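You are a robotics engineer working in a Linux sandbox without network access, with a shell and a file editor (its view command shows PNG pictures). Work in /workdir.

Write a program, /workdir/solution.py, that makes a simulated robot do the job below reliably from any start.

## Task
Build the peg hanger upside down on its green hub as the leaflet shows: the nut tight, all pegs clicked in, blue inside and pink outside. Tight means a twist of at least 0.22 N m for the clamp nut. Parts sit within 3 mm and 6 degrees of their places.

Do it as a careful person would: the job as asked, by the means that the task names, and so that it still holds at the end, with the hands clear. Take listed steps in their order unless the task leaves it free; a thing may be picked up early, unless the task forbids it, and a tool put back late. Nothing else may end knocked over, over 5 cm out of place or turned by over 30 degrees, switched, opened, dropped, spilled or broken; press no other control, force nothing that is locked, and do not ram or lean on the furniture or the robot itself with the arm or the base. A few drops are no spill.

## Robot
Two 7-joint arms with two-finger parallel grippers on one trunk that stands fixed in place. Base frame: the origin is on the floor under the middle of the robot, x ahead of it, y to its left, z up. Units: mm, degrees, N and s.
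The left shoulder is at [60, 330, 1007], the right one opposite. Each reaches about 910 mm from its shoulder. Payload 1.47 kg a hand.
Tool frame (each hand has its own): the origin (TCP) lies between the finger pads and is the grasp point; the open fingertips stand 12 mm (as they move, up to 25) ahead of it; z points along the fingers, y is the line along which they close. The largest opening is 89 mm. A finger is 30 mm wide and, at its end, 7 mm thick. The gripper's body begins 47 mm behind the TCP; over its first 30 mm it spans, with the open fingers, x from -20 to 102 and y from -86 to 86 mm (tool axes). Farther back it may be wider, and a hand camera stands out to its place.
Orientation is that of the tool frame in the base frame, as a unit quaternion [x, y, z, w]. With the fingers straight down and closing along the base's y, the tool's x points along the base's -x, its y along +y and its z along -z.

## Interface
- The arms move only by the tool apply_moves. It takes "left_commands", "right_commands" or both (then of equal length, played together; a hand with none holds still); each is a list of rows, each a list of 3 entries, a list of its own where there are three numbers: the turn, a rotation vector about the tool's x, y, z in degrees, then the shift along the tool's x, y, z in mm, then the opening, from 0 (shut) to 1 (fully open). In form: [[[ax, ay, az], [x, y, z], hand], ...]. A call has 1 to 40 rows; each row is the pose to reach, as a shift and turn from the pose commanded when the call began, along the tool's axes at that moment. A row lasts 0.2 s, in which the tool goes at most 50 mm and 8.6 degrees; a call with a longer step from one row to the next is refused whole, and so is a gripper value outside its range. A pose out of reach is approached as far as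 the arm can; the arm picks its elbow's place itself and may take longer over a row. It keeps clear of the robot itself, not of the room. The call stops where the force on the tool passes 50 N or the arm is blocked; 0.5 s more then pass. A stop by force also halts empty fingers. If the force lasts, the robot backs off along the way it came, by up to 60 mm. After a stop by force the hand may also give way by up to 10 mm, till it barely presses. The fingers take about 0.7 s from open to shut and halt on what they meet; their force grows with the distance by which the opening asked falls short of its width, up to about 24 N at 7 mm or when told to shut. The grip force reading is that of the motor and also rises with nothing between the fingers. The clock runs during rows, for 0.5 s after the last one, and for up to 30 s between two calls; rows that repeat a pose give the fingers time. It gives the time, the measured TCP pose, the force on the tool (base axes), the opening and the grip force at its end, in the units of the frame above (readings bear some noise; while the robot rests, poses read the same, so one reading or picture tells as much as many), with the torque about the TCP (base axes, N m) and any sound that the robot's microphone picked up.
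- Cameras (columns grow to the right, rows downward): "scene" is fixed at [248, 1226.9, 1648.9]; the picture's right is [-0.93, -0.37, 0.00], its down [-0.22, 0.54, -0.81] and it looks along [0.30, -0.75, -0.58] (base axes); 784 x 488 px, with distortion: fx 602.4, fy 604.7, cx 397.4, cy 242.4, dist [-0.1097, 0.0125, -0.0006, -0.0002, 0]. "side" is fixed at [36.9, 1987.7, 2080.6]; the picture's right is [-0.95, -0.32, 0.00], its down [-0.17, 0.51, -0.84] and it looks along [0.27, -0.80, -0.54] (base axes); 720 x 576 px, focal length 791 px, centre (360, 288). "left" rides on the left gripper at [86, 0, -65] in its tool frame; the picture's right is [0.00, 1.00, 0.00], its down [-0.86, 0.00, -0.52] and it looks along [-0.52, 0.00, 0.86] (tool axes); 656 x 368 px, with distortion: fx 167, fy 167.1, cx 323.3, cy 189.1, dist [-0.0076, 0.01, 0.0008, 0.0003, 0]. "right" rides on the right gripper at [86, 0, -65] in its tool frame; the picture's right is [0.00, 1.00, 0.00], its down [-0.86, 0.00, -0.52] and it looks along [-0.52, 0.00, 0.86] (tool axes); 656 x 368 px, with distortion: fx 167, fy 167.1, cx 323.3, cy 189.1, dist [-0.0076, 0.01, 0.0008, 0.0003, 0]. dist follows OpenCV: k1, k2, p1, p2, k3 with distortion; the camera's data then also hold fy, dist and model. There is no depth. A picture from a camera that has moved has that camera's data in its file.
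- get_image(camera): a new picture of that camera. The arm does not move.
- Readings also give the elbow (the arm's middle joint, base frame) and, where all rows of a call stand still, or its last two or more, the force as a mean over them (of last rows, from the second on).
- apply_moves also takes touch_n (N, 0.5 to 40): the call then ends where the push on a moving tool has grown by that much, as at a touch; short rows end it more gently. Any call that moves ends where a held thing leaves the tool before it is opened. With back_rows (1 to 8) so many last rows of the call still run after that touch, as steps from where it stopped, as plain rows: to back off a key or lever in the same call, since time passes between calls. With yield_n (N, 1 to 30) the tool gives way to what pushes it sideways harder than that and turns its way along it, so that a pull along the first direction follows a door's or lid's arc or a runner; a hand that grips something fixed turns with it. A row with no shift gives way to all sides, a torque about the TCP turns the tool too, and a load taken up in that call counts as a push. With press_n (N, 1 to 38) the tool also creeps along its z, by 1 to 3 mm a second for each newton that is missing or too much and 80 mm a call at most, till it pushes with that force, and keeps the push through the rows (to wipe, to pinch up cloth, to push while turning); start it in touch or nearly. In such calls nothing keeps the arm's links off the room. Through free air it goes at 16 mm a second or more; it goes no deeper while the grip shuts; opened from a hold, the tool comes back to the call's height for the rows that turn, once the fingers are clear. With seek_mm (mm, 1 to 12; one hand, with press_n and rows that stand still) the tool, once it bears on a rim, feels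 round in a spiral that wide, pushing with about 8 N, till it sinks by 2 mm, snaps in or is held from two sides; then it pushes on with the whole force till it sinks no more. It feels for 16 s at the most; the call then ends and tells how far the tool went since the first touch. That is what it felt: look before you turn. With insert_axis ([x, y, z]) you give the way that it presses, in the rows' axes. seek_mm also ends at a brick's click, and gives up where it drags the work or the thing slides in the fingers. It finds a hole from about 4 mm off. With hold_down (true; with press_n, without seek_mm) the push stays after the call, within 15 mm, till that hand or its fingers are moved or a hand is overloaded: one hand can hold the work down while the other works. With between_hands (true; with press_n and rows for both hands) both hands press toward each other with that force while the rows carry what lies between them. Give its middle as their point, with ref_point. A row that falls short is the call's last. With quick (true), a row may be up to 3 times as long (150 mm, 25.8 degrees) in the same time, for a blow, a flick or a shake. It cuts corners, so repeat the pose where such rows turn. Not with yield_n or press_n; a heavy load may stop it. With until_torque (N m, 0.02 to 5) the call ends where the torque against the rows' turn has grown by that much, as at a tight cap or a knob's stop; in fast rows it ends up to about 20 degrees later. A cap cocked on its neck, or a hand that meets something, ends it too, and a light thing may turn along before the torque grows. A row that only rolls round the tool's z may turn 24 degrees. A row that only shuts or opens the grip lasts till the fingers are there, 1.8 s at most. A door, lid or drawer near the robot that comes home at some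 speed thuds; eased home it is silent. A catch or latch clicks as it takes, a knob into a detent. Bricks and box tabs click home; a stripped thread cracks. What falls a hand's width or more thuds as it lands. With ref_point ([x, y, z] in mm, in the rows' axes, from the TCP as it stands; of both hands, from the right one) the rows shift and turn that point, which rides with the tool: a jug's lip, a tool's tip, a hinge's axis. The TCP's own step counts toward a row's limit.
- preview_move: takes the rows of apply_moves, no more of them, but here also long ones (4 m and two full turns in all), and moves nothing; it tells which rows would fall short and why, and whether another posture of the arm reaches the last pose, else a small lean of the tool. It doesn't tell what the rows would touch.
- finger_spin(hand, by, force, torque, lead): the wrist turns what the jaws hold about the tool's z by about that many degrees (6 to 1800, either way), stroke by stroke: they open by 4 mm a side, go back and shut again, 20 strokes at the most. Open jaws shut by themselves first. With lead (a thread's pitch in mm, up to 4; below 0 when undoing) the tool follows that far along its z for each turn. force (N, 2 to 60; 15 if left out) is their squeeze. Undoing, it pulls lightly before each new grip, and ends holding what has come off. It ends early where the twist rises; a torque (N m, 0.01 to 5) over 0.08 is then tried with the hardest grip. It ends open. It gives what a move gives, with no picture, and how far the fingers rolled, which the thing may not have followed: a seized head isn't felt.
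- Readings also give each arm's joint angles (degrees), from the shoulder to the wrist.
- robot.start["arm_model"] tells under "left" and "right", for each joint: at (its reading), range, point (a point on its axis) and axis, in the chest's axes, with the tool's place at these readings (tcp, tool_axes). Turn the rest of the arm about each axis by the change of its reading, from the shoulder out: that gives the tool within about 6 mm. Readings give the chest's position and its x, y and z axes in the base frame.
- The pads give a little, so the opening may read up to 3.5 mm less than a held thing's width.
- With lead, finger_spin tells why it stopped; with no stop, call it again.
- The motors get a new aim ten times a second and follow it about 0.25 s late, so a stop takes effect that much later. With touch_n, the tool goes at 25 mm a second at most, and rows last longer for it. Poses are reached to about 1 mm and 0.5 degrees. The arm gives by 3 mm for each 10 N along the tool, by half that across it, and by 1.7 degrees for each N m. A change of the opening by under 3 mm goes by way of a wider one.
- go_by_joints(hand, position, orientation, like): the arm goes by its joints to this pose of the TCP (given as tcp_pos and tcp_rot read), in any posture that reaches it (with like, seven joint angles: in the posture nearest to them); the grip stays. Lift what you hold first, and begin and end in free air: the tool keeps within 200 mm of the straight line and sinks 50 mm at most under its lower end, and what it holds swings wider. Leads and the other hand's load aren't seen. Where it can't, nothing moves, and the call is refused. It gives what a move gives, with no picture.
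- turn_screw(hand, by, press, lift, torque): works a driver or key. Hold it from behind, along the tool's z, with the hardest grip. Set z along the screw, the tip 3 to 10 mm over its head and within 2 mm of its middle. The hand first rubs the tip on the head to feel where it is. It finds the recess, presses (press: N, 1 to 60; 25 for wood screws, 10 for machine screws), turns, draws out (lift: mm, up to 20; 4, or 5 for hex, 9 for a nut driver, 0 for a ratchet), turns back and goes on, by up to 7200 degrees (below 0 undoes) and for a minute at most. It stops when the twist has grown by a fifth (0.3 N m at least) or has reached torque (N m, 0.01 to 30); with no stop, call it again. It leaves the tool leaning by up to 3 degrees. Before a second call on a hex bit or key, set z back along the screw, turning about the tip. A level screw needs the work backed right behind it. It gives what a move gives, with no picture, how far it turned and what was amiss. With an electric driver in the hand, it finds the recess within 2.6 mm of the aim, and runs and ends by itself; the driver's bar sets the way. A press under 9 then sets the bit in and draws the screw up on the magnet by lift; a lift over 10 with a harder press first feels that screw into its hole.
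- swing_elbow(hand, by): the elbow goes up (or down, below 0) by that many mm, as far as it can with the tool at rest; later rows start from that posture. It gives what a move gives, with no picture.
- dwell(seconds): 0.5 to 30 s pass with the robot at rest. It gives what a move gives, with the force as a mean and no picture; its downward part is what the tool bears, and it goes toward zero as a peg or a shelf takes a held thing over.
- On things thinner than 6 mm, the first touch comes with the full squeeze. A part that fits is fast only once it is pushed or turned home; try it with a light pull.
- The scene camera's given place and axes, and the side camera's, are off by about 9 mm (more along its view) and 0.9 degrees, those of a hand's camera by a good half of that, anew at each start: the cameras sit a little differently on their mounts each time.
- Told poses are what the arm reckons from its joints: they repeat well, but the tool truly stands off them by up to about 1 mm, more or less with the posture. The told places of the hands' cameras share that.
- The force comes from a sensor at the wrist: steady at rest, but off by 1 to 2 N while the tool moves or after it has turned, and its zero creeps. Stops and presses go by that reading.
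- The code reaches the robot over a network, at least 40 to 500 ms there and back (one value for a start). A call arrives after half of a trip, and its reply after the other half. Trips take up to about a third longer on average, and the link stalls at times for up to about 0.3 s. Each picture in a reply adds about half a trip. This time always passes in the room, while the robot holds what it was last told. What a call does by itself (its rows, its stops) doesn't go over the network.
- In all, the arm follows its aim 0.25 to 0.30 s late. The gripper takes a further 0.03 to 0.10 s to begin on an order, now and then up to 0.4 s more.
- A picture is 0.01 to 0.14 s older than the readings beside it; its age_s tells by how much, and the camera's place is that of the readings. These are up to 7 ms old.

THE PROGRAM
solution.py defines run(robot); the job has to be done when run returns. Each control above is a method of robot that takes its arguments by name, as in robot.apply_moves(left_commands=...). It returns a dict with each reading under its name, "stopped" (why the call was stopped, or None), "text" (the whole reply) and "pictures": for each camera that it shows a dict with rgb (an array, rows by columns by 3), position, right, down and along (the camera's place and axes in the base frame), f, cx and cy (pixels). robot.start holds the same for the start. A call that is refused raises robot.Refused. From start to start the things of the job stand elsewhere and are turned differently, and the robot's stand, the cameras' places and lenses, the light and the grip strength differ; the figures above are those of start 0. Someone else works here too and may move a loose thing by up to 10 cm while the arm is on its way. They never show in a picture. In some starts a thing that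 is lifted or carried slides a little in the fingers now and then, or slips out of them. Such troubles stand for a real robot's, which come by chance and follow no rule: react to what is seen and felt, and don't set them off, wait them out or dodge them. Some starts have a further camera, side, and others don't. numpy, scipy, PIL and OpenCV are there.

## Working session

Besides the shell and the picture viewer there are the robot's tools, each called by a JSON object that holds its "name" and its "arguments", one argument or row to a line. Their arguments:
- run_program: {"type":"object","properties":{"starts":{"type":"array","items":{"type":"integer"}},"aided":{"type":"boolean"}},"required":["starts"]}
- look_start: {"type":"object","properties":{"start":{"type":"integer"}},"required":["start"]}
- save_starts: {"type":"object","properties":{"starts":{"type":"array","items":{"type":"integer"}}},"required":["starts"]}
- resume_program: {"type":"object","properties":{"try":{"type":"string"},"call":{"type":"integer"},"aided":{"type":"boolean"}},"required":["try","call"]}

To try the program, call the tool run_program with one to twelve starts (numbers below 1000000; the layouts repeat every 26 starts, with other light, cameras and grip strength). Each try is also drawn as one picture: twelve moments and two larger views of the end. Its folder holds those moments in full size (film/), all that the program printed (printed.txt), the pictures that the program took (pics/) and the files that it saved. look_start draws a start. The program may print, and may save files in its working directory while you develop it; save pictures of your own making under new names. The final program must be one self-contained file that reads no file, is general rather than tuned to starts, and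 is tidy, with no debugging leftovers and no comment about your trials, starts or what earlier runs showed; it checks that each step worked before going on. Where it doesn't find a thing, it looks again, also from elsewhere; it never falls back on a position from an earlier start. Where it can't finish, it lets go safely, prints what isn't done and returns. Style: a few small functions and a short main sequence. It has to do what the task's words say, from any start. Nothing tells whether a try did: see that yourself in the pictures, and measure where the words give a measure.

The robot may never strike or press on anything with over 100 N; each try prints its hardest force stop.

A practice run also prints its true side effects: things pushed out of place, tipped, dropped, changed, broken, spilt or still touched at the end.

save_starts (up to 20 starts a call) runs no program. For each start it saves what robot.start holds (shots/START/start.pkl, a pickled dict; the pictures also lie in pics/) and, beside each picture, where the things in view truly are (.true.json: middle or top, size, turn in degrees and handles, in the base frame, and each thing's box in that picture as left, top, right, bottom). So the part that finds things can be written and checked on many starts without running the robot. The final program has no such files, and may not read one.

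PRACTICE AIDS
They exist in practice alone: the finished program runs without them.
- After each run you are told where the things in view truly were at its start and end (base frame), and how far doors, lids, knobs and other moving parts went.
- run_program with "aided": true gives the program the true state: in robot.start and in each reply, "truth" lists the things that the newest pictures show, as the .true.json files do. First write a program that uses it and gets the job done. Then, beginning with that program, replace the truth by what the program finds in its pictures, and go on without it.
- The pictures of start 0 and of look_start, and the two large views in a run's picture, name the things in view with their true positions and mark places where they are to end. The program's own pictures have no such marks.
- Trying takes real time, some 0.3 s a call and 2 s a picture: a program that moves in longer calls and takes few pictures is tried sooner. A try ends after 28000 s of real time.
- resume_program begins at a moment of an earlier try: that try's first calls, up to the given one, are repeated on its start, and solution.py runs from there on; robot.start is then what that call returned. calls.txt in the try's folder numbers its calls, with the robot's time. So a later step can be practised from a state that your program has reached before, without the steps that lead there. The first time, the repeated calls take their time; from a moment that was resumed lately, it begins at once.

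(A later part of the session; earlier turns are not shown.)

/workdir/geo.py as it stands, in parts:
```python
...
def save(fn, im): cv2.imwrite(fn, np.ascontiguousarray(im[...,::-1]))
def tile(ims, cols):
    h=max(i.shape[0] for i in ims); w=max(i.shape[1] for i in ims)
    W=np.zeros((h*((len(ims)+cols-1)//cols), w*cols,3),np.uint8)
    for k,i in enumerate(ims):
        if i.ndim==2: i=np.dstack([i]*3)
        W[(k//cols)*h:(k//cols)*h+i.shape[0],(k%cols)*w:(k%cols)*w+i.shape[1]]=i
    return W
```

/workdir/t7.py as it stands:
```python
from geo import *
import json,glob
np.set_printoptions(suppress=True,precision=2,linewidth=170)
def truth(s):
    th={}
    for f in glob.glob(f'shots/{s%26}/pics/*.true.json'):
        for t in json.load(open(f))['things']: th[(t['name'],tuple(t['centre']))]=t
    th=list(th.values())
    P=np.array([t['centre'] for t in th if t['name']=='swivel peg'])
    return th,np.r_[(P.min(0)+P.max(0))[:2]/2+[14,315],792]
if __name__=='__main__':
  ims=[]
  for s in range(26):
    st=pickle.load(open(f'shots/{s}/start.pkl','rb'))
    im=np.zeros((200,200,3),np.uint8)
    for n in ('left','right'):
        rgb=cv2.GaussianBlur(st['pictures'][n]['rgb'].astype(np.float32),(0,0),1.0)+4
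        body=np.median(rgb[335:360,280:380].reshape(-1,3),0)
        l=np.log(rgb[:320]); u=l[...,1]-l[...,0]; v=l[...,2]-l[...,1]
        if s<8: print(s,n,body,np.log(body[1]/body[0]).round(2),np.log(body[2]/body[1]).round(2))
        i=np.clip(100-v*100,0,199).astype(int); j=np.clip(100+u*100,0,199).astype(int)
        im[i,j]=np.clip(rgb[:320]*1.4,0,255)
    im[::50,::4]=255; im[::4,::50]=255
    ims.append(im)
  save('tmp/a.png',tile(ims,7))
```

View /workdir/tmp/a.png

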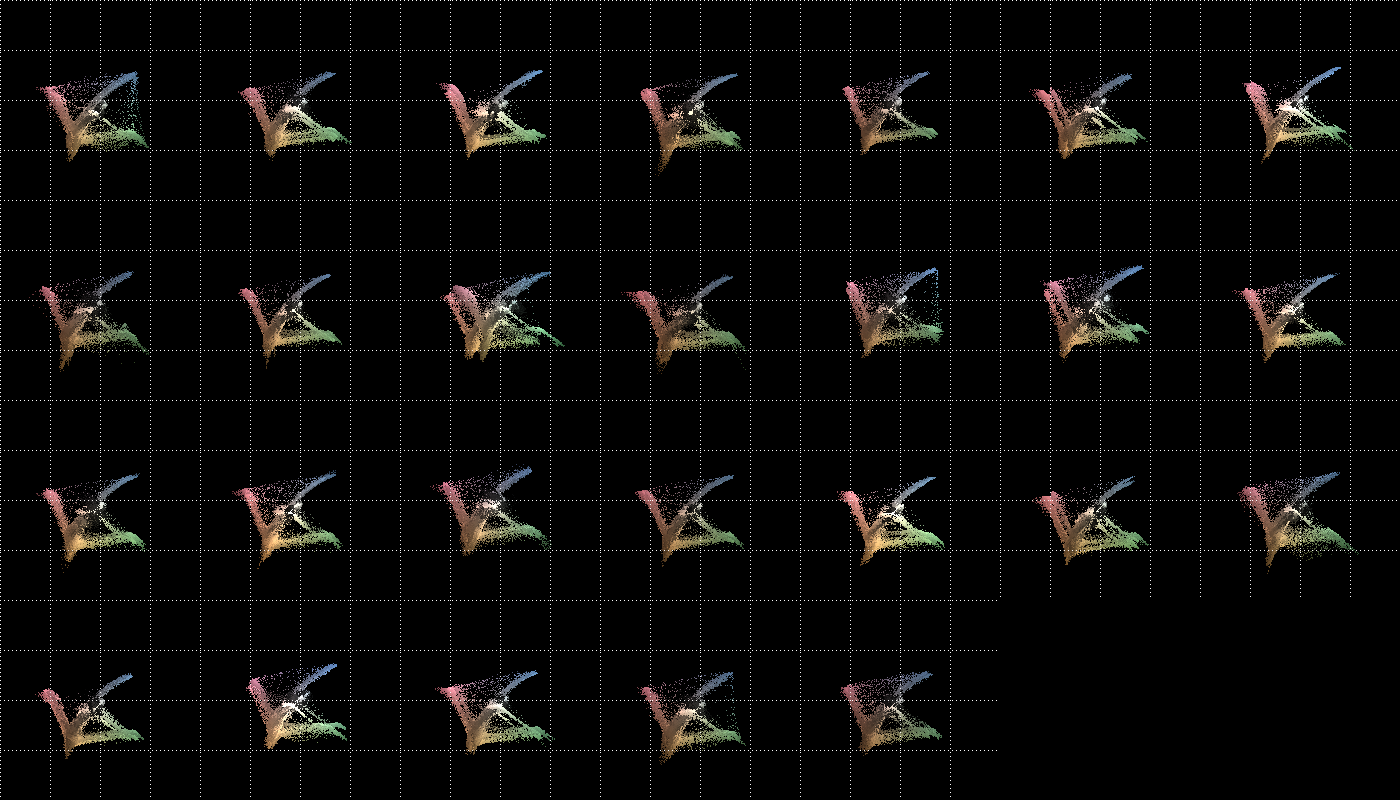

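```bash
cd /workdir; mkdir -p src; cat > src/a_head.py <<'EOF'
"""Builds the peg hanger on its hub: five arms, the clamp nut, five blue and five pink pegs.

Poses are 4 x 4 matrices in the base frame (mm, degrees). Every place is measured with the hand
cameras; only the sizes of the kit's parts and of the gripper are given.
"""
import itertools

import cv2
import numpy as np
from scipy import ndimage
from scipy.optimize import least_squares
from scipy.spatial.transform import Rotation

X, Y, Z = np.eye(3)


# ---------------------------------------------------------------- poses

def shift(x=0.0, y=0.0, z=0.0):
    pose = np.eye(4)
    pose[:3, 3] = x, y, z
    return pose


def turn(axis, degrees):
    """Rotation about a unit axis; an array of angles gives a stack of poses."""
    a = np.radians(degrees)[..., None, None]
    cross = np.zeros((4, 4))
    cross[:3, :3] = np.cross(np.eye(3), axis)
    return np.eye(4) + np.sin(a) * cross + (1 - np.cos(a)) * (cross @ cross)


def screw(numbers):
    """Pose from six numbers: a shift and a rotation vector."""
    pose = shift(*numbers[:3])
    pose[:3, :3] = cv2.Rodrigues(np.radians(numbers[3:6]))[0]
    return pose


def unscrew(pose):
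    return np.r_[pose[:3, 3], Rotation.from_matrix(pose[:3, :3]).as_rotvec(degrees=True)]


def flat(x, y, z, yaw=0.0):
    return shift(x, y, z) @ turn(Z, yaw)


def inv(pose):
    return np.linalg.inv(pose)


def apply(pose, points):
    return np.asarray(points, float) @ pose[:3, :3].T + pose[:3, 3]


def place(pose):
    return pose[..., :3, 3]


def bearing(vector):
    return np.degrees(np.arctan2(vector[..., 1], vector[..., 0]))


def apart(a, b):
    return np.linalg.norm(place(a)[..., :2] - place(b)[..., :2], axis=-1)


def grid(*axes):
    return np.stack(np.meshgrid(*axes, indexing="ij"), -1).astype(float)


def ring(degrees):
    a = np.radians(degrees)
    return np.stack([np.cos(a), np.sin(a), 0 * a], -1)
EOF
cat > src/b_picture.py <<'EOF'


# ---------------------------------------------------------------- pictures

class Picture:
    """A white-balanced picture of a hand camera; mount is the camera's error on its mount."""

    def __init__(self, data, balance, mount, tool):
        axes = np.array([data["right"], data["down"], data["along"]], float).T
        self.told = shift(*data["position"])
        self.told[:3, :3] = Rotation.from_matrix(axes).as_matrix()
        self.pose = self.told @ screw(mount)
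        self.tool = tool
        self.focal = np.array([data["f"], data.get("fy", data["f"])])
        self.centre = np.array([data["cx"], data["cy"]])
        self.lens = np.array(data.get("dist", np.zeros(5)), float)
        self.rgb = (data["rgb"] * balance).astype(np.float32)
        red, _, blue = self.rgb.reshape(-1, 3)[::7].T
        brown = red[red > 1.4 * blue + 3]
        if len(brown) > 500:
            self.rgb *= 80 / np.percentile(brown, 40)

    def project(self, points):
        local = (points - place(self.pose)) @ self.pose[:3, :3]
        depth = np.maximum(local[..., 2], 1e-3)
        x, y = np.clip(local[..., 0] / depth, -3, 3), np.clip(local[..., 1] / depth, -3, 3)
        k1, k2, p1, p2, k3 = self.lens
        r2 = x * x + y * y
        gain = 1 + r2 * (k1 + r2 * (k2 + r2 * k3))
        bent = [x * gain + 2 * p1 * x * y + p2 * (r2 + 2 * x * x),
                y * gain + 2 * p2 * x * y + p1 * (r2 + 2 * y * y)]
        return np.stack(bent, -1) * self.focal + self.centre

    def rays(self, pixels):
        matrix = np.array([[self.focal[0], 0, self.centre[0]], [0, self.focal[1], self.centre[1]], [0, 0, 1]])
        plain = cv2.undistortPoints(np.reshape(pixels, (-1, 1, 2)).astype(float), matrix, self.lens)[:, 0]
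        rays = np.c_[plain, np.ones(len(plain))] @ self.pose[:3, :3].T
        return rays / np.linalg.norm(rays, axis=1, keepdims=True)

    def at_height(self, pixels, z):
        rays = self.rays(pixels)
        return place(self.pose) + rays * (z - self.pose[2, 3]) / rays[:, 2:]

    def colours(self, pixels):
        """Colours at pixels of any shape; black outside the picture."""
        rows = pixels.reshape(-1, pixels.shape[-2], 2).astype(np.float32)
        found = [cv2.remap(self.rgb, part, None, cv2.INTER_CUBIC) for part in np.array_split(rows, len(rows) // 30000 + 1)]
        return np.maximum(np.concatenate(found), 0).reshape(pixels.shape[:-1] + (3,))

    def sample(self, points):
        return self.colours(self.project(points))


def ramp(value, low, high):
    return np.clip((value - low) / (high - low), 0, 1)


def share(colour, rgb):
    """How well, from 0 to 1, each pixel fits a named colour."""
    red, green, blue = np.moveaxis(np.log(rgb + 6), -1, 0)
    u, v, light = green - red, blue - green, rgb.max(-1)
    if colour == "green":
        return ramp(u, 0.1, 0.25) * ramp(-v, 0.08, 0.2) * ramp(light, 25, 40)
    if colour == "blue":
        return ramp(u, 0.12, 0.3) * ramp(v, 0.08, 0.2) * ramp(light, 25, 40)
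    if colour == "pink":
        return ramp(-u, 0.25, 0.4) * ramp(v, -0.1, 0.05) * ramp(light, 45, 65)
    if colour == "wood":
        return ramp(-u, 0.05, 0.15) * ramp(-v, 0.25, 0.35) * ramp(rgb[..., 1], 66, 82)
    if colour == "table":
        return ramp(-u, 0.06, 0.16) * ramp(-v, 0.02, 0.1) * ramp(-rgb[..., 1], -90, -72)
    return ramp(rgb.min(-1), 62, 90) * ramp(-np.hypot(u, v + 0.05), -0.25, -0.15)


def find_edges(picture, points, normals, colour, reach):
    """Looks along each normal, within reach mm, for the place where the colour ends.

    Gives the indices of the points that show such an edge, its pixels and its normals in the picture.
    """
    pixels = picture.project(points)
    along = picture.project(points + 0.1 * np.cross(Z, normals) + 0.1 * (abs(normals[:, 2:]) > 0.5) * Y) - pixels
    across = picture.project(points + 0.1 * normals) - pixels
    out = along[:, ::-1] * [1, -1] / (np.linalg.norm(along, axis=1, keepdims=True) + 1e-9)
    scale = (out * across).sum(1) * 10
    out *= np.sign(scale)[:, None]
    span = np.clip(reach * abs(scale), 1.2, 14)
    steps = np.arange(-span.max() - 3, span.max() + 3, 0.25)
    rgb = picture.colours(pixels[:, None] + out[:, None] * steps[:, None])
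    drop = -ndimage.gaussian_filter1d(rgb @ CONTRAST[colour], 3, order=1) * 4
    rows = np.arange(len(points))
    best = np.where(abs(steps) <= span[:, None], drop, -1e9).argmax(1)
    before, peak, after = (drop[rows, best + k] for k in (-1, 0, 1))
    offset = steps[best] + 0.125 * (before - after) / np.minimum(before - 2 * peak + after, -1e-6)
    inside, outside = rgb[rows, best - 9], rgb[rows, best + 9]
    good = (peak > 4) & (peak >= np.maximum(before, after)) & (share(colour, inside) > 0.4) & (outside.max(1) > 0)
    if colour != "white":
        good &= (share(colour, outside) < 0.6) & (np.ptp(outside, axis=1) > 0.15 * outside.max(1))
    good &= pixels[:, 1] < GRIPPER_ROW
    return rows[good], (pixels + out * offset[:, None])[good], out[good]


def fit(model, start, spread, reaches):
    """Fits numbers to edges. model(numbers) yields (picture, points, normals, colour).

    spread is how far each number may be expected from its start. Gives the numbers and, for each
    outline, which of its points lie on an edge in the end.
    """
    start = numbers = np.array(start, float)
    for reach in reaches:
        found = [find_edges(*outline, reach) for outline in model(numbers)]

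        def misses(trial):
            return [((picture.project(points[rows]) - pixels) * out).sum(1)
                    for (picture, points, _, _), (rows, pixels, out) in zip(model(trial), found)]

        numbers = numbers + least_squares(
            lambda step: np.concatenate(misses(numbers + step) + [0.3 * (numbers + step - start) / spread]),
            0 * start, loss="soft_l1" if reach > 2 else "cauchy", f_scale=0.4, x_scale=spread, max_nfev=25).x
    met = [np.isin(np.arange(len(outline[1])), rows[abs(miss) < 0.8])
           for outline, (rows, _, _), miss in zip(model(numbers), found, misses(numbers))]
    return numbers, met


GRIPPER_ROW = 312
CONTRAST = {"green": np.array([-1, 1, 0]), "wood": np.array([0.8, 0.8, -1]), "white": np.array([0, 0, 1]),
            "blue": np.array([-1, 0, 1]), "pink": np.array([0.6, -1.2, 0.9])}
EOF
cat > dev.py <<'EOF'
import pickle,json,glob,numpy as np,cv2
np.set_printoptions(suppress=True,precision=2,linewidth=170)
from geo import save,tile
from t7 import truth
def load_src(g,*names):
    for n in names:
        for f in sorted(glob.glob(f'src/{n}_*.py')): exec(compile(open(f).read(),f,'exec'),g)
def balance_of(rgb):
    b=np.median(rgb[335:360,280:380].reshape(-1,3),0); return b[1]/b
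EOF
cat > t8.py <<'EOF'
from dev import *
load_src(globals(),'a','b')
import time
def pics(s,n,tags):
    L=pickle.load(open(f'runs/005_start{s}/{n}_log.pkl','rb')); st=pickle.load(open(f'shots/{s}/start.pkl','rb'))
    b=balance_of(st['pictures'][n]['rgb'])
    return [Picture(l['pic'],b,np.zeros(6),None) for l in L if l['tag'] in tags]
def walls(pic,pose,pts,nrm,low,high):
    eye=apply(inv(pose),place(pic.pose))
    z=np.where(((eye-pts)*nrm).sum(1)>0,low,high)
    return apply(pose,pts+z[:,None]*Z), nrm@pose[:3,:3].T
ANG=np.array([a for a in np.arange(0,360,3.) if not 8<abs((a+36)%72-36)<22])
def jig(pic,hub,sh):
    R,T,W,top,bot,Lr=sh
    yield (pic,*walls(pic,hub,R*ring(ANG),ring(ANG),-T,0),'green')
    P=np.array([[r,s*W,0] for r in np.arange(90,166,7.5) for s in(-1,1)]); N=np.sign(P)*Y
    Rm=turn(Z,np.arange(5)*72.)[:,:3,:3]
    P=np.concatenate([P@r.T for r in Rm]);N=np.concatenate([N@r.T for r in Rm])
    yield (pic,*walls(pic,hub,P,N,bot,top),'wood')
    P=np.array([[Lr,y,0] for y in(-10,10)]);N=np.array([X,X])
    P=np.concatenate([P@r.T for r in Rm]);N=np.concatenate([N@r.T for r in Rm])
    yield (pic,*walls(pic,hub,P,N,bot,top),'wood')
if __name__=='__main__':
  ims=[]
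  for s in (0,3,7,11,12,22):
    th,h=truth(s)
    for n in('left','right'):
        t=time.time();P=pics(s,n,('cal',))
        sh=[46,5,14,-5,-17,172]
        def model(x):
            m=screw(x[:6]);hub=flat(*x[6:10])
            for p in P:
                p.pose=p.told@m
                yield from jig(p,hub,x[10:])
        x,met=fit(model,np.r_[np.zeros(6),h,0,sh],np.r_[[6]*3,[.6]*3,10,10,10,3,[1]*6],(12,6,3,1.5))
        print(s,n,x[:6],x[6:9]-h,x[9].round(2),x[10:],[np.mean(np.concatenate(met[k::3])).round(2) for k in range(3)],round(time.time()-t,1))
        if n=='left' and s in(0,3):
            for i in (2,7):
                p=P[i];im=cv2.resize(np.clip(p.rgb,0,255).astype(np.uint8),None,fx=2,fy=2,interpolation=cv2.INTER_CUBIC)
                for o,m in zip(jig(p,flat(*x[6:10]),x[10:]),met[3*i:]):
                    for uv,g in zip(p.project(o[1]),m): cv2.circle(im,tuple(np.round((uv*2+.5)*16).astype(int)),16,(255,255,0) if g else (255,0,0),-1,cv2.LINE_AA,4)
                ims.append(im[:600,256:1056])
  save('tmp/a.png',tile(ims,2))
EOF
python3 t8.py
```

```text
0 left [ 6.93  2.11 -5.09  0.22  0.71 -0.42] [ 0.19 -0.19  0.66] 0.12 [ 45.89   4.43  14.07  -6.56 -17.07 175.55] [np.float64(0.98), np.float64(0.69), np.float64(0.51)] 1.2
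0 right [-3.62  1.03 -0.56 -0.06  0.15  0.03] [ 0.55 -0.22  1.09] 0.22 [ 45.8    3.81  14.15  -6.23 -16.71 174.91] [np.float64(0.96), np.float64(0.63), np.float64(0.46)] 1.2
3 left [-5.74  1.45  0.79  0.47 -0.03 -0.32] [0.29 1.09 0.99] -0.1 [ 45.86   3.9   14.12  -6.24 -16.81 175.26] [np.float64(0.96), np.float64(0.63), np.float64(0.49)] 1.3
3 right [ 1.63  1.2   1.41  0.03 -0.33  0.32] [ 0.7  -0.25  1.61] -0.27 [ 45.86   3.76  14.08  -6.21 -16.99 175.03] [np.float64(0.92), np.float64(0.6), np.float64(0.5)] 1.1
7 left [-4.94 -1.58  8.24  0.12  0.29  0.45] [1.23 0.37 1.11] -0.24 [ 45.95   4.42  14.01  -6.55 -17.14 168.03] [np.float64(0.93), np.float64(0.44), np.float64(0.04)] 1.1
7 right [ 1.34  0.51  1.77  0.49 -0.28 -0.26] [0.46 0.02 1.41] -0.25 [ 46.02   4.85  14.04  -6.47 -17.13 175.68] [np.float64(0.96), np.float64(0.67), np.float64(0.44)] 1.3
11 left [-0.76 -0.98 -3.3  -0.35  0.41 -0.2 ] [1.45 0.45 1.67] -0.12 [ 45.73   4.78  14.04  -6.41 -16.92 174.78] [np.float64(0.96), np.float64(0.71), np.float64(0.55)] 1.0
11 right [-5.31  1.26 -6.51 -0.23  0.06  0.11] [0.63 0.73 1.33] 0.11 [ 46.04   3.85  14.26  -6.29 -16.51 175.41] [np.float64(0.97), np.float64(0.66), np.float64(0.51)] 1.1
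12 left [-0.05  5.41 -6.5   0.12  0.66 -0.42] [1.38 0.61 1.7 ] -0.02 [ 45.88   4.35  14.05  -6.4  -17.1  175.21] [np.float64(0.98), np.float64(0.62), np.float64(0.45)] 1.1
12 right [ 2.47  2.22 10.6  -0.02 -0.09  0.05] [0.05 0.23 1.34] -0.01 [ 45.75   3.72  14.01  -6.26 -16.83 175.11] [np.float64(0.95), np.float64(0.65), np.float64(0.38)] 1.7
22 left [ 3.47 -3.69  2.53  0.34 -0.07 -0.47] [0.46 0.24 1.78] 0.3 [ 46.16   4.39  14.18  -6.52 -17.26 175.92] [np.float64(0.95), np.float64(0.2), np.float64(0.05)] 1.1
22 right [-0.93  0.96 -4.54  0.04  0.03  0.04] [ 1.24 -0.53  1.09] 0.06 [ 45.84   3.97  14.05  -6.23 -16.96 175.06] [np.float64(0.96), np.float64(0.6), np.float64(0.45)] 1.2
```

View /workdir/tmp/a.png

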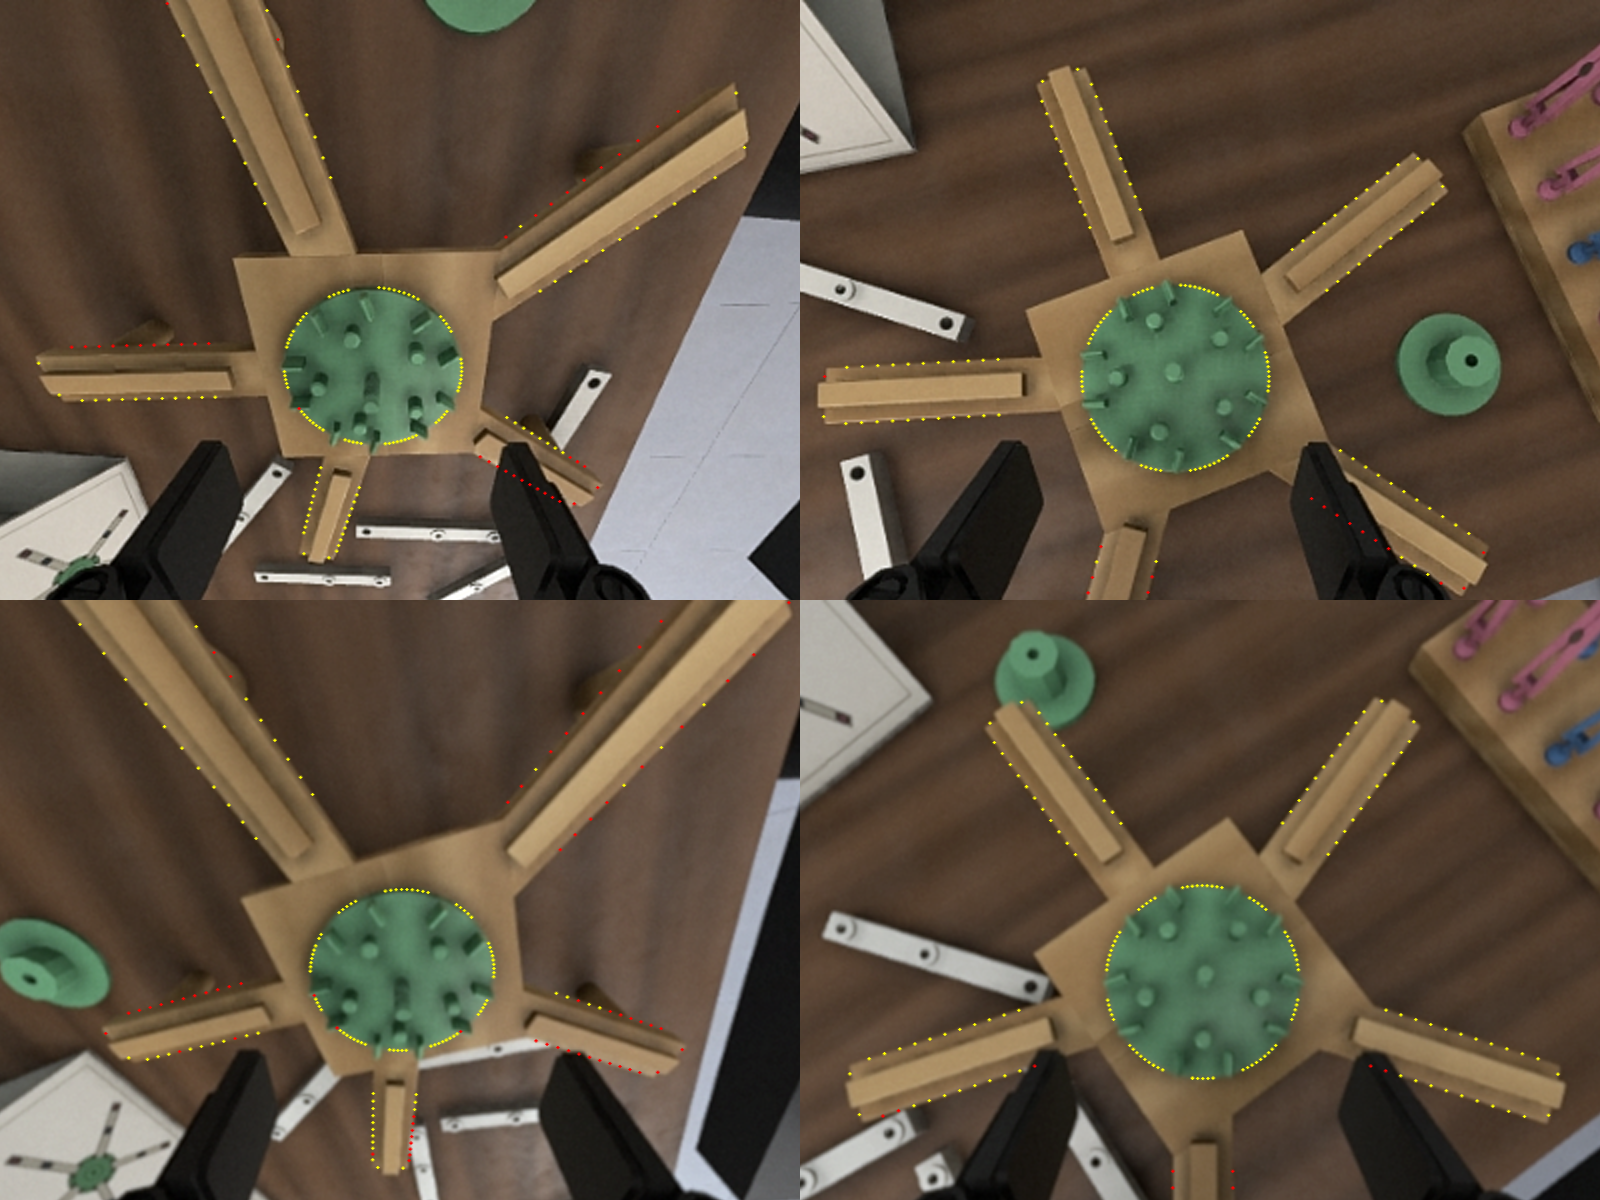

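```bash
cd /workdir; cat > t9.py <<'EOF'
from t8 import *
CAL={}
for s in (0,3,7,11,12,22):
    th,h=truth(s)
    for n in('left','right'):
        P=pics(s,n,('cal',));sh=[46,4.3,14,-6.3,-17,175]
        def model(x):
            m=screw(x[:6]);hub=flat(*x[6:10])
            for p in P:
                p.pose=p.told@m
                yield from jig(p,hub,sh)
        x,met=fit(model,np.r_[np.zeros(6),h,0],np.r_[[6]*3,[.6]*3,10,10,10,3],(12,6,3,1.5));CAL[s,n]=x
        hub=flat(*x[6:])
        def uv(pts):
            c=np.concatenate([p.sample(apply(hub,pts)[None])[0] for p in P]);c=c[c.max(1)>25]
            l=np.log(c+6);f=np.c_[l[:,1]-l[:,0],l[:,2]-l[:,1],c[:,1]]
            q=np.percentile(f,[20,50,80],axis=0)
            return 'u %5.2f v %5.2f/%5.2f/%5.2f G %3.0f/%3.0f/%3.0f'%(q[1,0],*q[:,1],*q[:,2])
        A=np.arange(5)*72.
        print(s,n[0],'rail',uv(np.concatenate([r*ring(A) for r in(90,120,150)])),'| plate',uv(53*ring(A+36)-6*Z),'| table',uv(np.concatenate([r*ring(A+36) for r in(110,150)])), '| hub',uv(15*ring(A+36)))
pickle.dump(CAL,open('tmp/cal.pkl','wb'))
EOF
python3 t9.py
```

```text
0 l rail u -0.20 v -0.36/-0.35/-0.32 G 120/132/147 | plate u -0.21 v -0.40/-0.37/-0.33 G  89/100/113 | table u -0.23 v -0.28/-0.24/-0.16 G  51/ 62/ 75 | hub u  0.37 v -0.29/-0.28/-0.27 G 115/123/131
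0 r rail u -0.22 v -0.35/-0.34/-0.32 G 122/134/151 | plate u -0.23 v -0.38/-0.35/-0.32 G  87/106/120 | table u -0.26 v -0.26/-0.22/-0.16 G  50/ 61/ 76 | hub u  0.33 v -0.28/-0.27/-0.26 G 117/127/136
3 l rail u -0.18 v -0.34/-0.33/-0.31 G 122/133/144 | plate u -0.20 v -0.37/-0.35/-0.31 G  88/100/110 | table u -0.23 v -0.26/-0.22/-0.14 G  52/ 62/ 74 | hub u  0.37 v -0.27/-0.26/-0.24 G 112/119/124
3 r rail u -0.24 v -0.37/-0.35/-0.32 G 108/125/140 | plate u -0.26 v -0.40/-0.38/-0.32 G  83/ 99/113 | table u -0.28 v -0.29/-0.23/-0.15 G  48/ 58/ 80 | hub u  0.30 v -0.29/-0.27/-0.25 G 113/121/131
7 l rail u -0.17 v -0.32/-0.30/-0.27 G 125/134/148 | plate u -0.18 v -0.35/-0.32/-0.27 G  86/ 98/110 | table u -0.23 v -0.25/-0.19/-0.13 G  54/ 61/ 72 | hub u  0.38 v -0.24/-0.22/-0.21 G 109/116/126
7 r rail u -0.25 v -0.39/-0.37/-0.34 G 114/129/147 | plate u -0.28 v -0.42/-0.39/-0.35 G  75/100/115 | table u -0.31 v -0.30/-0.26/-0.16 G  48/ 60/ 73 | hub u  0.29 v -0.31/-0.30/-0.27 G 107/119/132
11 l rail u -0.21 v -0.37/-0.35/-0.33 G 119/129/141 | plate u -0.21 v -0.39/-0.36/-0.33 G  86/ 97/105 | table u -0.24 v -0.26/-0.22/-0.18 G  53/ 61/ 70 | hub u  0.35 v -0.30/-0.28/-0.27 G 106/113/121
11 r rail u -0.21 v -0.38/-0.36/-0.34 G 118/134/152 | plate u -0.21 v -0.41/-0.37/-0.34 G  81/104/117 | table u -0.26 v -0.29/-0.23/-0.15 G  51/ 62/ 77 | hub u  0.34 v -0.31/-0.29/-0.27 G 110/121/135
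12 l rail u -0.19 v -0.36/-0.33/-0.30 G 120/132/149 | plate u -0.21 v -0.38/-0.35/-0.32 G  89/101/113 | table u -0.22 v -0.27/-0.21/-0.12 G  49/ 62/ 85 | hub u  0.37 v -0.28/-0.27/-0.25 G 112/121/133
12 r rail u -0.22 v -0.37/-0.35/-0.33 G 115/132/147 | plate u -0.24 v -0.40/-0.37/-0.33 G  87/102/119 | table u -0.27 v -0.28/-0.24/-0.14 G  50/ 61/ 88 | hub u  0.32 v -0.31/-0.29/-0.27 G 119/127/138
22 l rail u -0.14 v -0.29/-0.28/-0.26 G 124/136/146 | plate u -0.17 v -0.31/-0.29/-0.25 G  87/ 99/105 | table u -0.20 v -0.19/-0.16/-0.10 G  54/ 64/ 80 | hub u  0.41 v -0.22/-0.20/-0.19 G 106/113/120
22 r rail u -0.18 v -0.35/-0.33/-0.30 G 118/135/149 | plate u -0.21 v -0.38/-0.34/-0.32 G  88/107/119 | table u -0.22 v -0.24/-0.20/-0.12 G  51/ 63/ 85 | hub u  0.36 v -0.28/-0.27/-0.25 G 120/126/134
```

```bash
cd /workdir && ls && cat src/a_head.py src/b_picture.py && cat lib0.py kin.py dev.py
```

```text
dev.py
geo.py
kin.py
lib0.py
mont.py
pics
runs
shots
solution.py
src
start0
t1.py
t2.py
t3.py
t4.py
t5.py
t6.py
t7.py
t8.py
t9.py
tmp
"""Builds the peg hanger on its hub: five arms, the clamp nut, five blue and five pink pegs.

Poses are 4 x 4 matrices in the base frame (mm, degrees). Every place is measured with the hand
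cameras; only the sizes of the kit's parts and of the gripper are given.
"""
import itertools

import cv2
import numpy as np
from scipy import ndimage
from scipy.optimize import least_squares
from scipy.spatial.transform import Rotation

X, Y, Z = np.eye(3)


# ---------------------------------------------------------------- poses

def shift(x=0.0, y=0.0, z=0.0):
    pose = np.eye(4)
    pose[:3, 3] = x, y, z
    return pose


def turn(axis, degrees):
    """Rotation about a unit axis; an array of angles gives a stack of poses."""
    a = np.radians(degrees)[..., None, None]
    cross = np.zeros((4, 4))
    cross[:3, :3] = np.cross(np.eye(3), axis)
    return np.eye(4) + np.sin(a) * cross + (1 - np.cos(a)) * (cross @ cross)


def screw(numbers):
    """Pose from six numbers: a shift and a rotation vector."""
    pose = shift(*numbers[:3])
    pose[:3, :3] = cv2.Rodrigues(np.radians(numbers[3:6]))[0]
    return pose


def unscrew(pose):
    return np.r_[pose[:3, 3], Rotation.from_matrix(pose[:3, :3]).as_rotvec(degrees=True)]


def flat(x, y, z, yaw=0.0):
    return shift(x, y, z) @ turn(Z, yaw)


def inv(pose):
    return np.linalg.inv(pose)


def apply(pose, points):
    return np.asarray(points, float) @ pose[:3, :3].T + pose[:3, 3]


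def place(pose):
    return pose[..., :3, 3]


def bearing(vector):
    return np.degrees(np.arctan2(vector[..., 1], vector[..., 0]))


def apart(a, b):
    return np.linalg.norm(place(a)[..., :2] - place(b)[..., :2], axis=-1)


def grid(*axes):
    return np.stack(np.meshgrid(*axes, indexing="ij"), -1).astype(float)


def ring(degrees):
    a = np.radians(degrees)
    return np.stack([np.cos(a), np.sin(a), 0 * a], -1)


# ---------------------------------------------------------------- pictures

class Picture:
    """A white-balanced picture of a hand camera; mount is the camera's error on its mount."""

    def __init__(self, data, balance, mount, tool):
        axes = np.array([data["right"], data["down"], data["along"]], float).T
        self.told = shift(*data["position"])
        self.told[:3, :3] = Rotation.from_matrix(axes).as_matrix()
        self.pose = self.told @ screw(mount)
        self.tool = tool
        self.focal = np.array([data["f"], data.get("fy", data["f"])])
        self.centre = np.array([data["cx"], data["cy"]])
        self.lens = np.array(data.get("dist", np.zeros(5)), float)
        self.rgb = (data["rgb"] * balance).astype(np.float32)
        red, _, blue = self.rgb.reshape(-1, 3)[::7].T
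        brown = red[red > 1.4 * blue + 3]
        if len(brown) > 500:
            self.rgb *= 80 / np.percentile(brown, 40)

    def project(self, points):
        local = (points - place(self.pose)) @ self.pose[:3, :3]
        depth = np.maximum(local[..., 2], 1e-3)
        x, y = np.clip(local[..., 0] / depth, -3, 3), np.clip(local[..., 1] / depth, -3, 3)
        k1, k2, p1, p2, k3 = self.lens
        r2 = x * x + y * y
        gain = 1 + r2 * (k1 + r2 * (k2 + r2 * k3))
        bent = [x * gain + 2 * p1 * x * y + p2 * (r2 + 2 * x * x),
                y * gain + 2 * p2 * x * y + p1 * (r2 + 2 * y * y)]
        return np.stack(bent, -1) * self.focal + self.centre

    def rays(self, pixels):
        matrix = np.array([[self.focal[0], 0, self.centre[0]], [0, self.focal[1], self.centre[1]], [0, 0, 1]])
        plain = cv2.undistortPoints(np.reshape(pixels, (-1, 1, 2)).astype(float), matrix, self.lens)[:, 0]
        rays = np.c_[plain, np.ones(len(plain))] @ self.pose[:3, :3].T
        return rays / np.linalg.norm(rays, axis=1, keepdims=True)

    def at_height(self, pixels, z):
        rays = self.rays(pixels)
        return place(self.pose) + rays * (z - self.pose[2, 3]) / rays[:, 2:]

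    def colours(self, pixels):
        """Colours at pixels of any shape; black outside the picture."""
        rows = pixels.reshape(-1, pixels.shape[-2], 2).astype(np.float32)
        found = [cv2.remap(self.rgb, part, None, cv2.INTER_CUBIC) for part in np.array_split(rows, len(rows) // 30000 + 1)]
        return np.maximum(np.concatenate(found), 0).reshape(pixels.shape[:-1] + (3,))

    def sample(self, points):
        return self.colours(self.project(points))


def ramp(value, low, high):
    return np.clip((value - low) / (high - low), 0, 1)


def share(colour, rgb):
    """How well, from 0 to 1, each pixel fits a named colour."""
    red, green, blue = np.moveaxis(np.log(rgb + 6), -1, 0)
    u, v, light = green - red, blue - green, rgb.max(-1)
    if colour == "green":
        return ramp(u, 0.1, 0.25) * ramp(-v, 0.08, 0.2) * ramp(light, 25, 40)
    if colour == "blue":
        return ramp(u, 0.12, 0.3) * ramp(v, 0.08, 0.2) * ramp(light, 25, 40)
    if colour == "pink":
        return ramp(-u, 0.25, 0.4) * ramp(v, -0.1, 0.05) * ramp(light, 45, 65)
    if colour == "wood":
        return ramp(-u, 0.05, 0.15) * ramp(-v, 0.25, 0.35) * ramp(rgb[..., 1], 66, 82)
    if colour == "table":
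        return ramp(-u, 0.06, 0.16) * ramp(-v, 0.02, 0.1) * ramp(-rgb[..., 1], -90, -72)
    return ramp(rgb.min(-1), 62, 90) * ramp(-np.hypot(u, v + 0.05), -0.25, -0.15)


def find_edges(picture, points, normals, colour, reach):
    """Looks along each normal, within reach mm, for the place where the colour ends.

    Gives the indices of the points that show such an edge, its pixels and its normals in the picture.
    """
    pixels = picture.project(points)
    along = picture.project(points + 0.1 * np.cross(Z, normals) + 0.1 * (abs(normals[:, 2:]) > 0.5) * Y) - pixels
    across = picture.project(points + 0.1 * normals) - pixels
    out = along[:, ::-1] * [1, -1] / (np.linalg.norm(along, axis=1, keepdims=True) + 1e-9)
    scale = (out * across).sum(1) * 10
    out *= np.sign(scale)[:, None]
    span = np.clip(reach * abs(scale), 1.2, 14)
    steps = np.arange(-span.max() - 3, span.max() + 3, 0.25)
    rgb = picture.colours(pixels[:, None] + out[:, None] * steps[:, None])
    drop = -ndimage.gaussian_filter1d(rgb @ CONTRAST[colour], 3, order=1) * 4
    rows = np.arange(len(points))
    best = np.where(abs(steps) <= span[:, None], drop, -1e9).argmax(1)
    before, peak, after = (drop[rows, best + k] for k in (-1, 0, 1))
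    offset = steps[best] + 0.125 * (before - after) / np.minimum(before - 2 * peak + after, -1e-6)
    inside, outside = rgb[rows, best - 9], rgb[rows, best + 9]
    good = (peak > 4) & (peak >= np.maximum(before, after)) & (share(colour, inside) > 0.4) & (outside.max(1) > 0)
    if colour != "white":
        good &= (share(colour, outside) < 0.6) & (np.ptp(outside, axis=1) > 0.15 * outside.max(1))
    good &= pixels[:, 1] < GRIPPER_ROW
    return rows[good], (pixels + out * offset[:, None])[good], out[good]


def fit(model, start, spread, reaches):
    """Fits numbers to edges. model(numbers) yields (picture, points, normals, colour).

    spread is how far each number may be expected from its start. Gives the numbers and, for each
    outline, which of its points lie on an edge in the end.
    """
    start = numbers = np.array(start, float)
    for reach in reaches:
        found = [find_edges(*outline, reach) for outline in model(numbers)]

        def misses(trial):
            return [((picture.project(points[rows]) - pixels) * out).sum(1)
                    for (picture, points, _, _), (rows, pixels, out) in zip(model(trial), found)]

        numbers = numbers + least_squares(
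            lambda step: np.concatenate(misses(numbers + step) + [0.3 * (numbers + step - start) / spread]),
            0 * start, loss="soft_l1" if reach > 2 else "cauchy", f_scale=0.4, x_scale=spread, max_nfev=25).x
    met = [np.isin(np.arange(len(outline[1])), rows[abs(miss) < 0.8])
           for outline, (rows, _, _), miss in zip(model(numbers), found, misses(numbers))]
    return numbers, met


GRIPPER_ROW = 312
CONTRAST = {"green": np.array([-1, 1, 0]), "wood": np.array([0.8, 0.8, -1]), "white": np.array([0, 0, 1]),
            "blue": np.array([-1, 0, 1]), "pink": np.array([0.6, -1.2, 0.9])}
import numpy as np, pickle, cv2
from scipy.spatial.transform import Rotation as Rot

DOWN = np.diag([-1.0, 1.0, -1.0])
def down(yaw=0.0, tilt=0.0, roll=0.0):
    return Rot.from_euler('z', yaw, degrees=True).as_matrix() @ DOWN @ Rot.from_euler('yx', [tilt, roll], degrees=True).as_matrix()

class Hand:
    def __init__(s, robot, name):
        s.robot, s.name = robot, name
        s.take(robot.start); s.grip = 1.0; s.log = []
    def take(s, r):
        s.r = r
        s.p = np.array(r[s.name + '_tcp_pos'], float)
        s.R = Rot.from_quat(r[s.name + '_tcp_rot']).as_matrix()
        s.F = np.array(r[s.name + '_ft_force']); s.w = r[s.name + '_grip_width']
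        return r
    def rows(s, rows, **k):
        return s.take(s.robot.apply_moves(**{s.name + '_commands': rows}, **k))
    def move(s, p, R=None, grip=None, step=45, turn=8, hold=0, **k):
        R = s.R if R is None else R
        if grip is not None: s.grip = grip
        d = s.R.T @ (np.array(p, float) - s.p)
        w = Rot.from_matrix(s.R.T @ R).as_rotvec(degrees=True)
        n = int(max(1, np.ceil(np.linalg.norm(d) / step), np.ceil(np.linalg.norm(w) / turn)))
        rows = [[list(w * i / n), list(d * i / n), s.grip] for i in range(1, n + 1)]
        rows += [rows[-1]] * hold
        return s.rows(rows, **k)
    def shot(s, tag=''):
        r = s.robot.get_image(camera=s.name)
        pic = r['pictures'][s.name]
        s.log.append(dict(tag=tag, pic=pic, p=s.p.copy(), R=s.R.copy(), w=s.w))
        return pic
    def save(s):
        pickle.dump(s.log, open(s.name + '_log.pkl', 'wb'))
import numpy as np
from scipy.spatial.transform import Rotation as Rot
def spin(axis, deg):
    a = np.radians(np.asarray(deg, float))[..., None, None]
    K = np.cross(np.eye(3), np.asarray(axis, float)[..., None, :])
    return np.eye(3) + np.sin(a) * K + (1 - np.cos(a)) * (K @ K)
class Kin:
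    def __init__(s, start, name):
        m = start['arm_model'][name]
        chest = np.array(start['chest position'])
        s.at, s.range = np.array(m['at']), np.array(m['range'])
        s.point = np.array(m['point']) + chest
        s.axis = np.array(m['axis']); s.axis /= np.linalg.norm(s.axis, axis=1)[:, None]
        s.tcp = np.array(m['tcp']) + chest
        s.R = Rot.from_matrix(np.array(m['tool_axes']).T).as_matrix()
    def fk(s, q):
        q = np.atleast_2d(q); n = len(q)
        A = np.tile(np.eye(3), (n, 1, 1)); t = np.zeros((n, 3)); P, X = [], []
        for j in range(7):
            P.append(A @ s.point[j] + t); X.append(A @ s.axis[j])
            A = A @ spin(s.axis[j], q[:, j] - s.at[j])
            t = P[-1] - A @ s.point[j]
        return A @ s.tcp + t, A @ s.R, np.stack(P, 1), np.stack(X, 1)
    def ik(s, p, R, q3=0.0):
        p = np.atleast_2d(np.array(p, float)); R = np.array(R).reshape(-1, 3, 3); n = len(p)
        d = p - 200 * R[:, :, 2] - s.point[0]; side = np.sign(s.axis[0, 2])
        az = np.degrees(np.arctan2(d[:, 1], d[:, 0]))
        q = np.tile([0, 30, q3, 75, 0, 60, 0.], (n, 1)); q[:, 0] = side * az
        for it in range(40):
            t, A, P, X = s.fk(q)
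            if it == 0:
                B = A.transpose(0, 2, 1) @ R
                q[:, 6] = side * -np.degrees(np.arctan2(B[:, 1, 0] - B[:, 0, 1], B[:, 0, 0] + B[:, 1, 1])) * -1
                continue
            e = np.c_[(p - t) / 300, Rot.from_matrix(R @ A.transpose(0, 2, 1)).as_rotvec()]
            J = np.concatenate([np.cross(X, t[:, None] - P) / 300, X], 2); J[:, 2] = 0
            dq = np.degrees(J @ np.linalg.solve(J.transpose(0, 2, 1) @ J + 1e-3 * np.eye(6), e[..., None]))[..., 0]
            q += dq / np.maximum(1, abs(dq).max(1) / 25)[:, None]
            q[:, 3] = np.maximum(q[:, 3], 27)
        q[:, 6] = (q[:, 6] + 180) % 360 - 180
        return q, np.linalg.norm(e, axis=1) * 300
import pickle,json,glob,numpy as np,cv2
np.set_printoptions(suppress=True,precision=2,linewidth=170)
from geo import save,tile
from t7 import truth
def load_src(g,*names):
    for n in names:
        for f in sorted(glob.glob(f'src/{n}_*.py')): exec(compile(open(f).read(),f,'exec'),g)
def balance_of(rgb):
    b=np.median(rgb[335:360,280:380].reshape(-1,3),0); return b[1]/b
```

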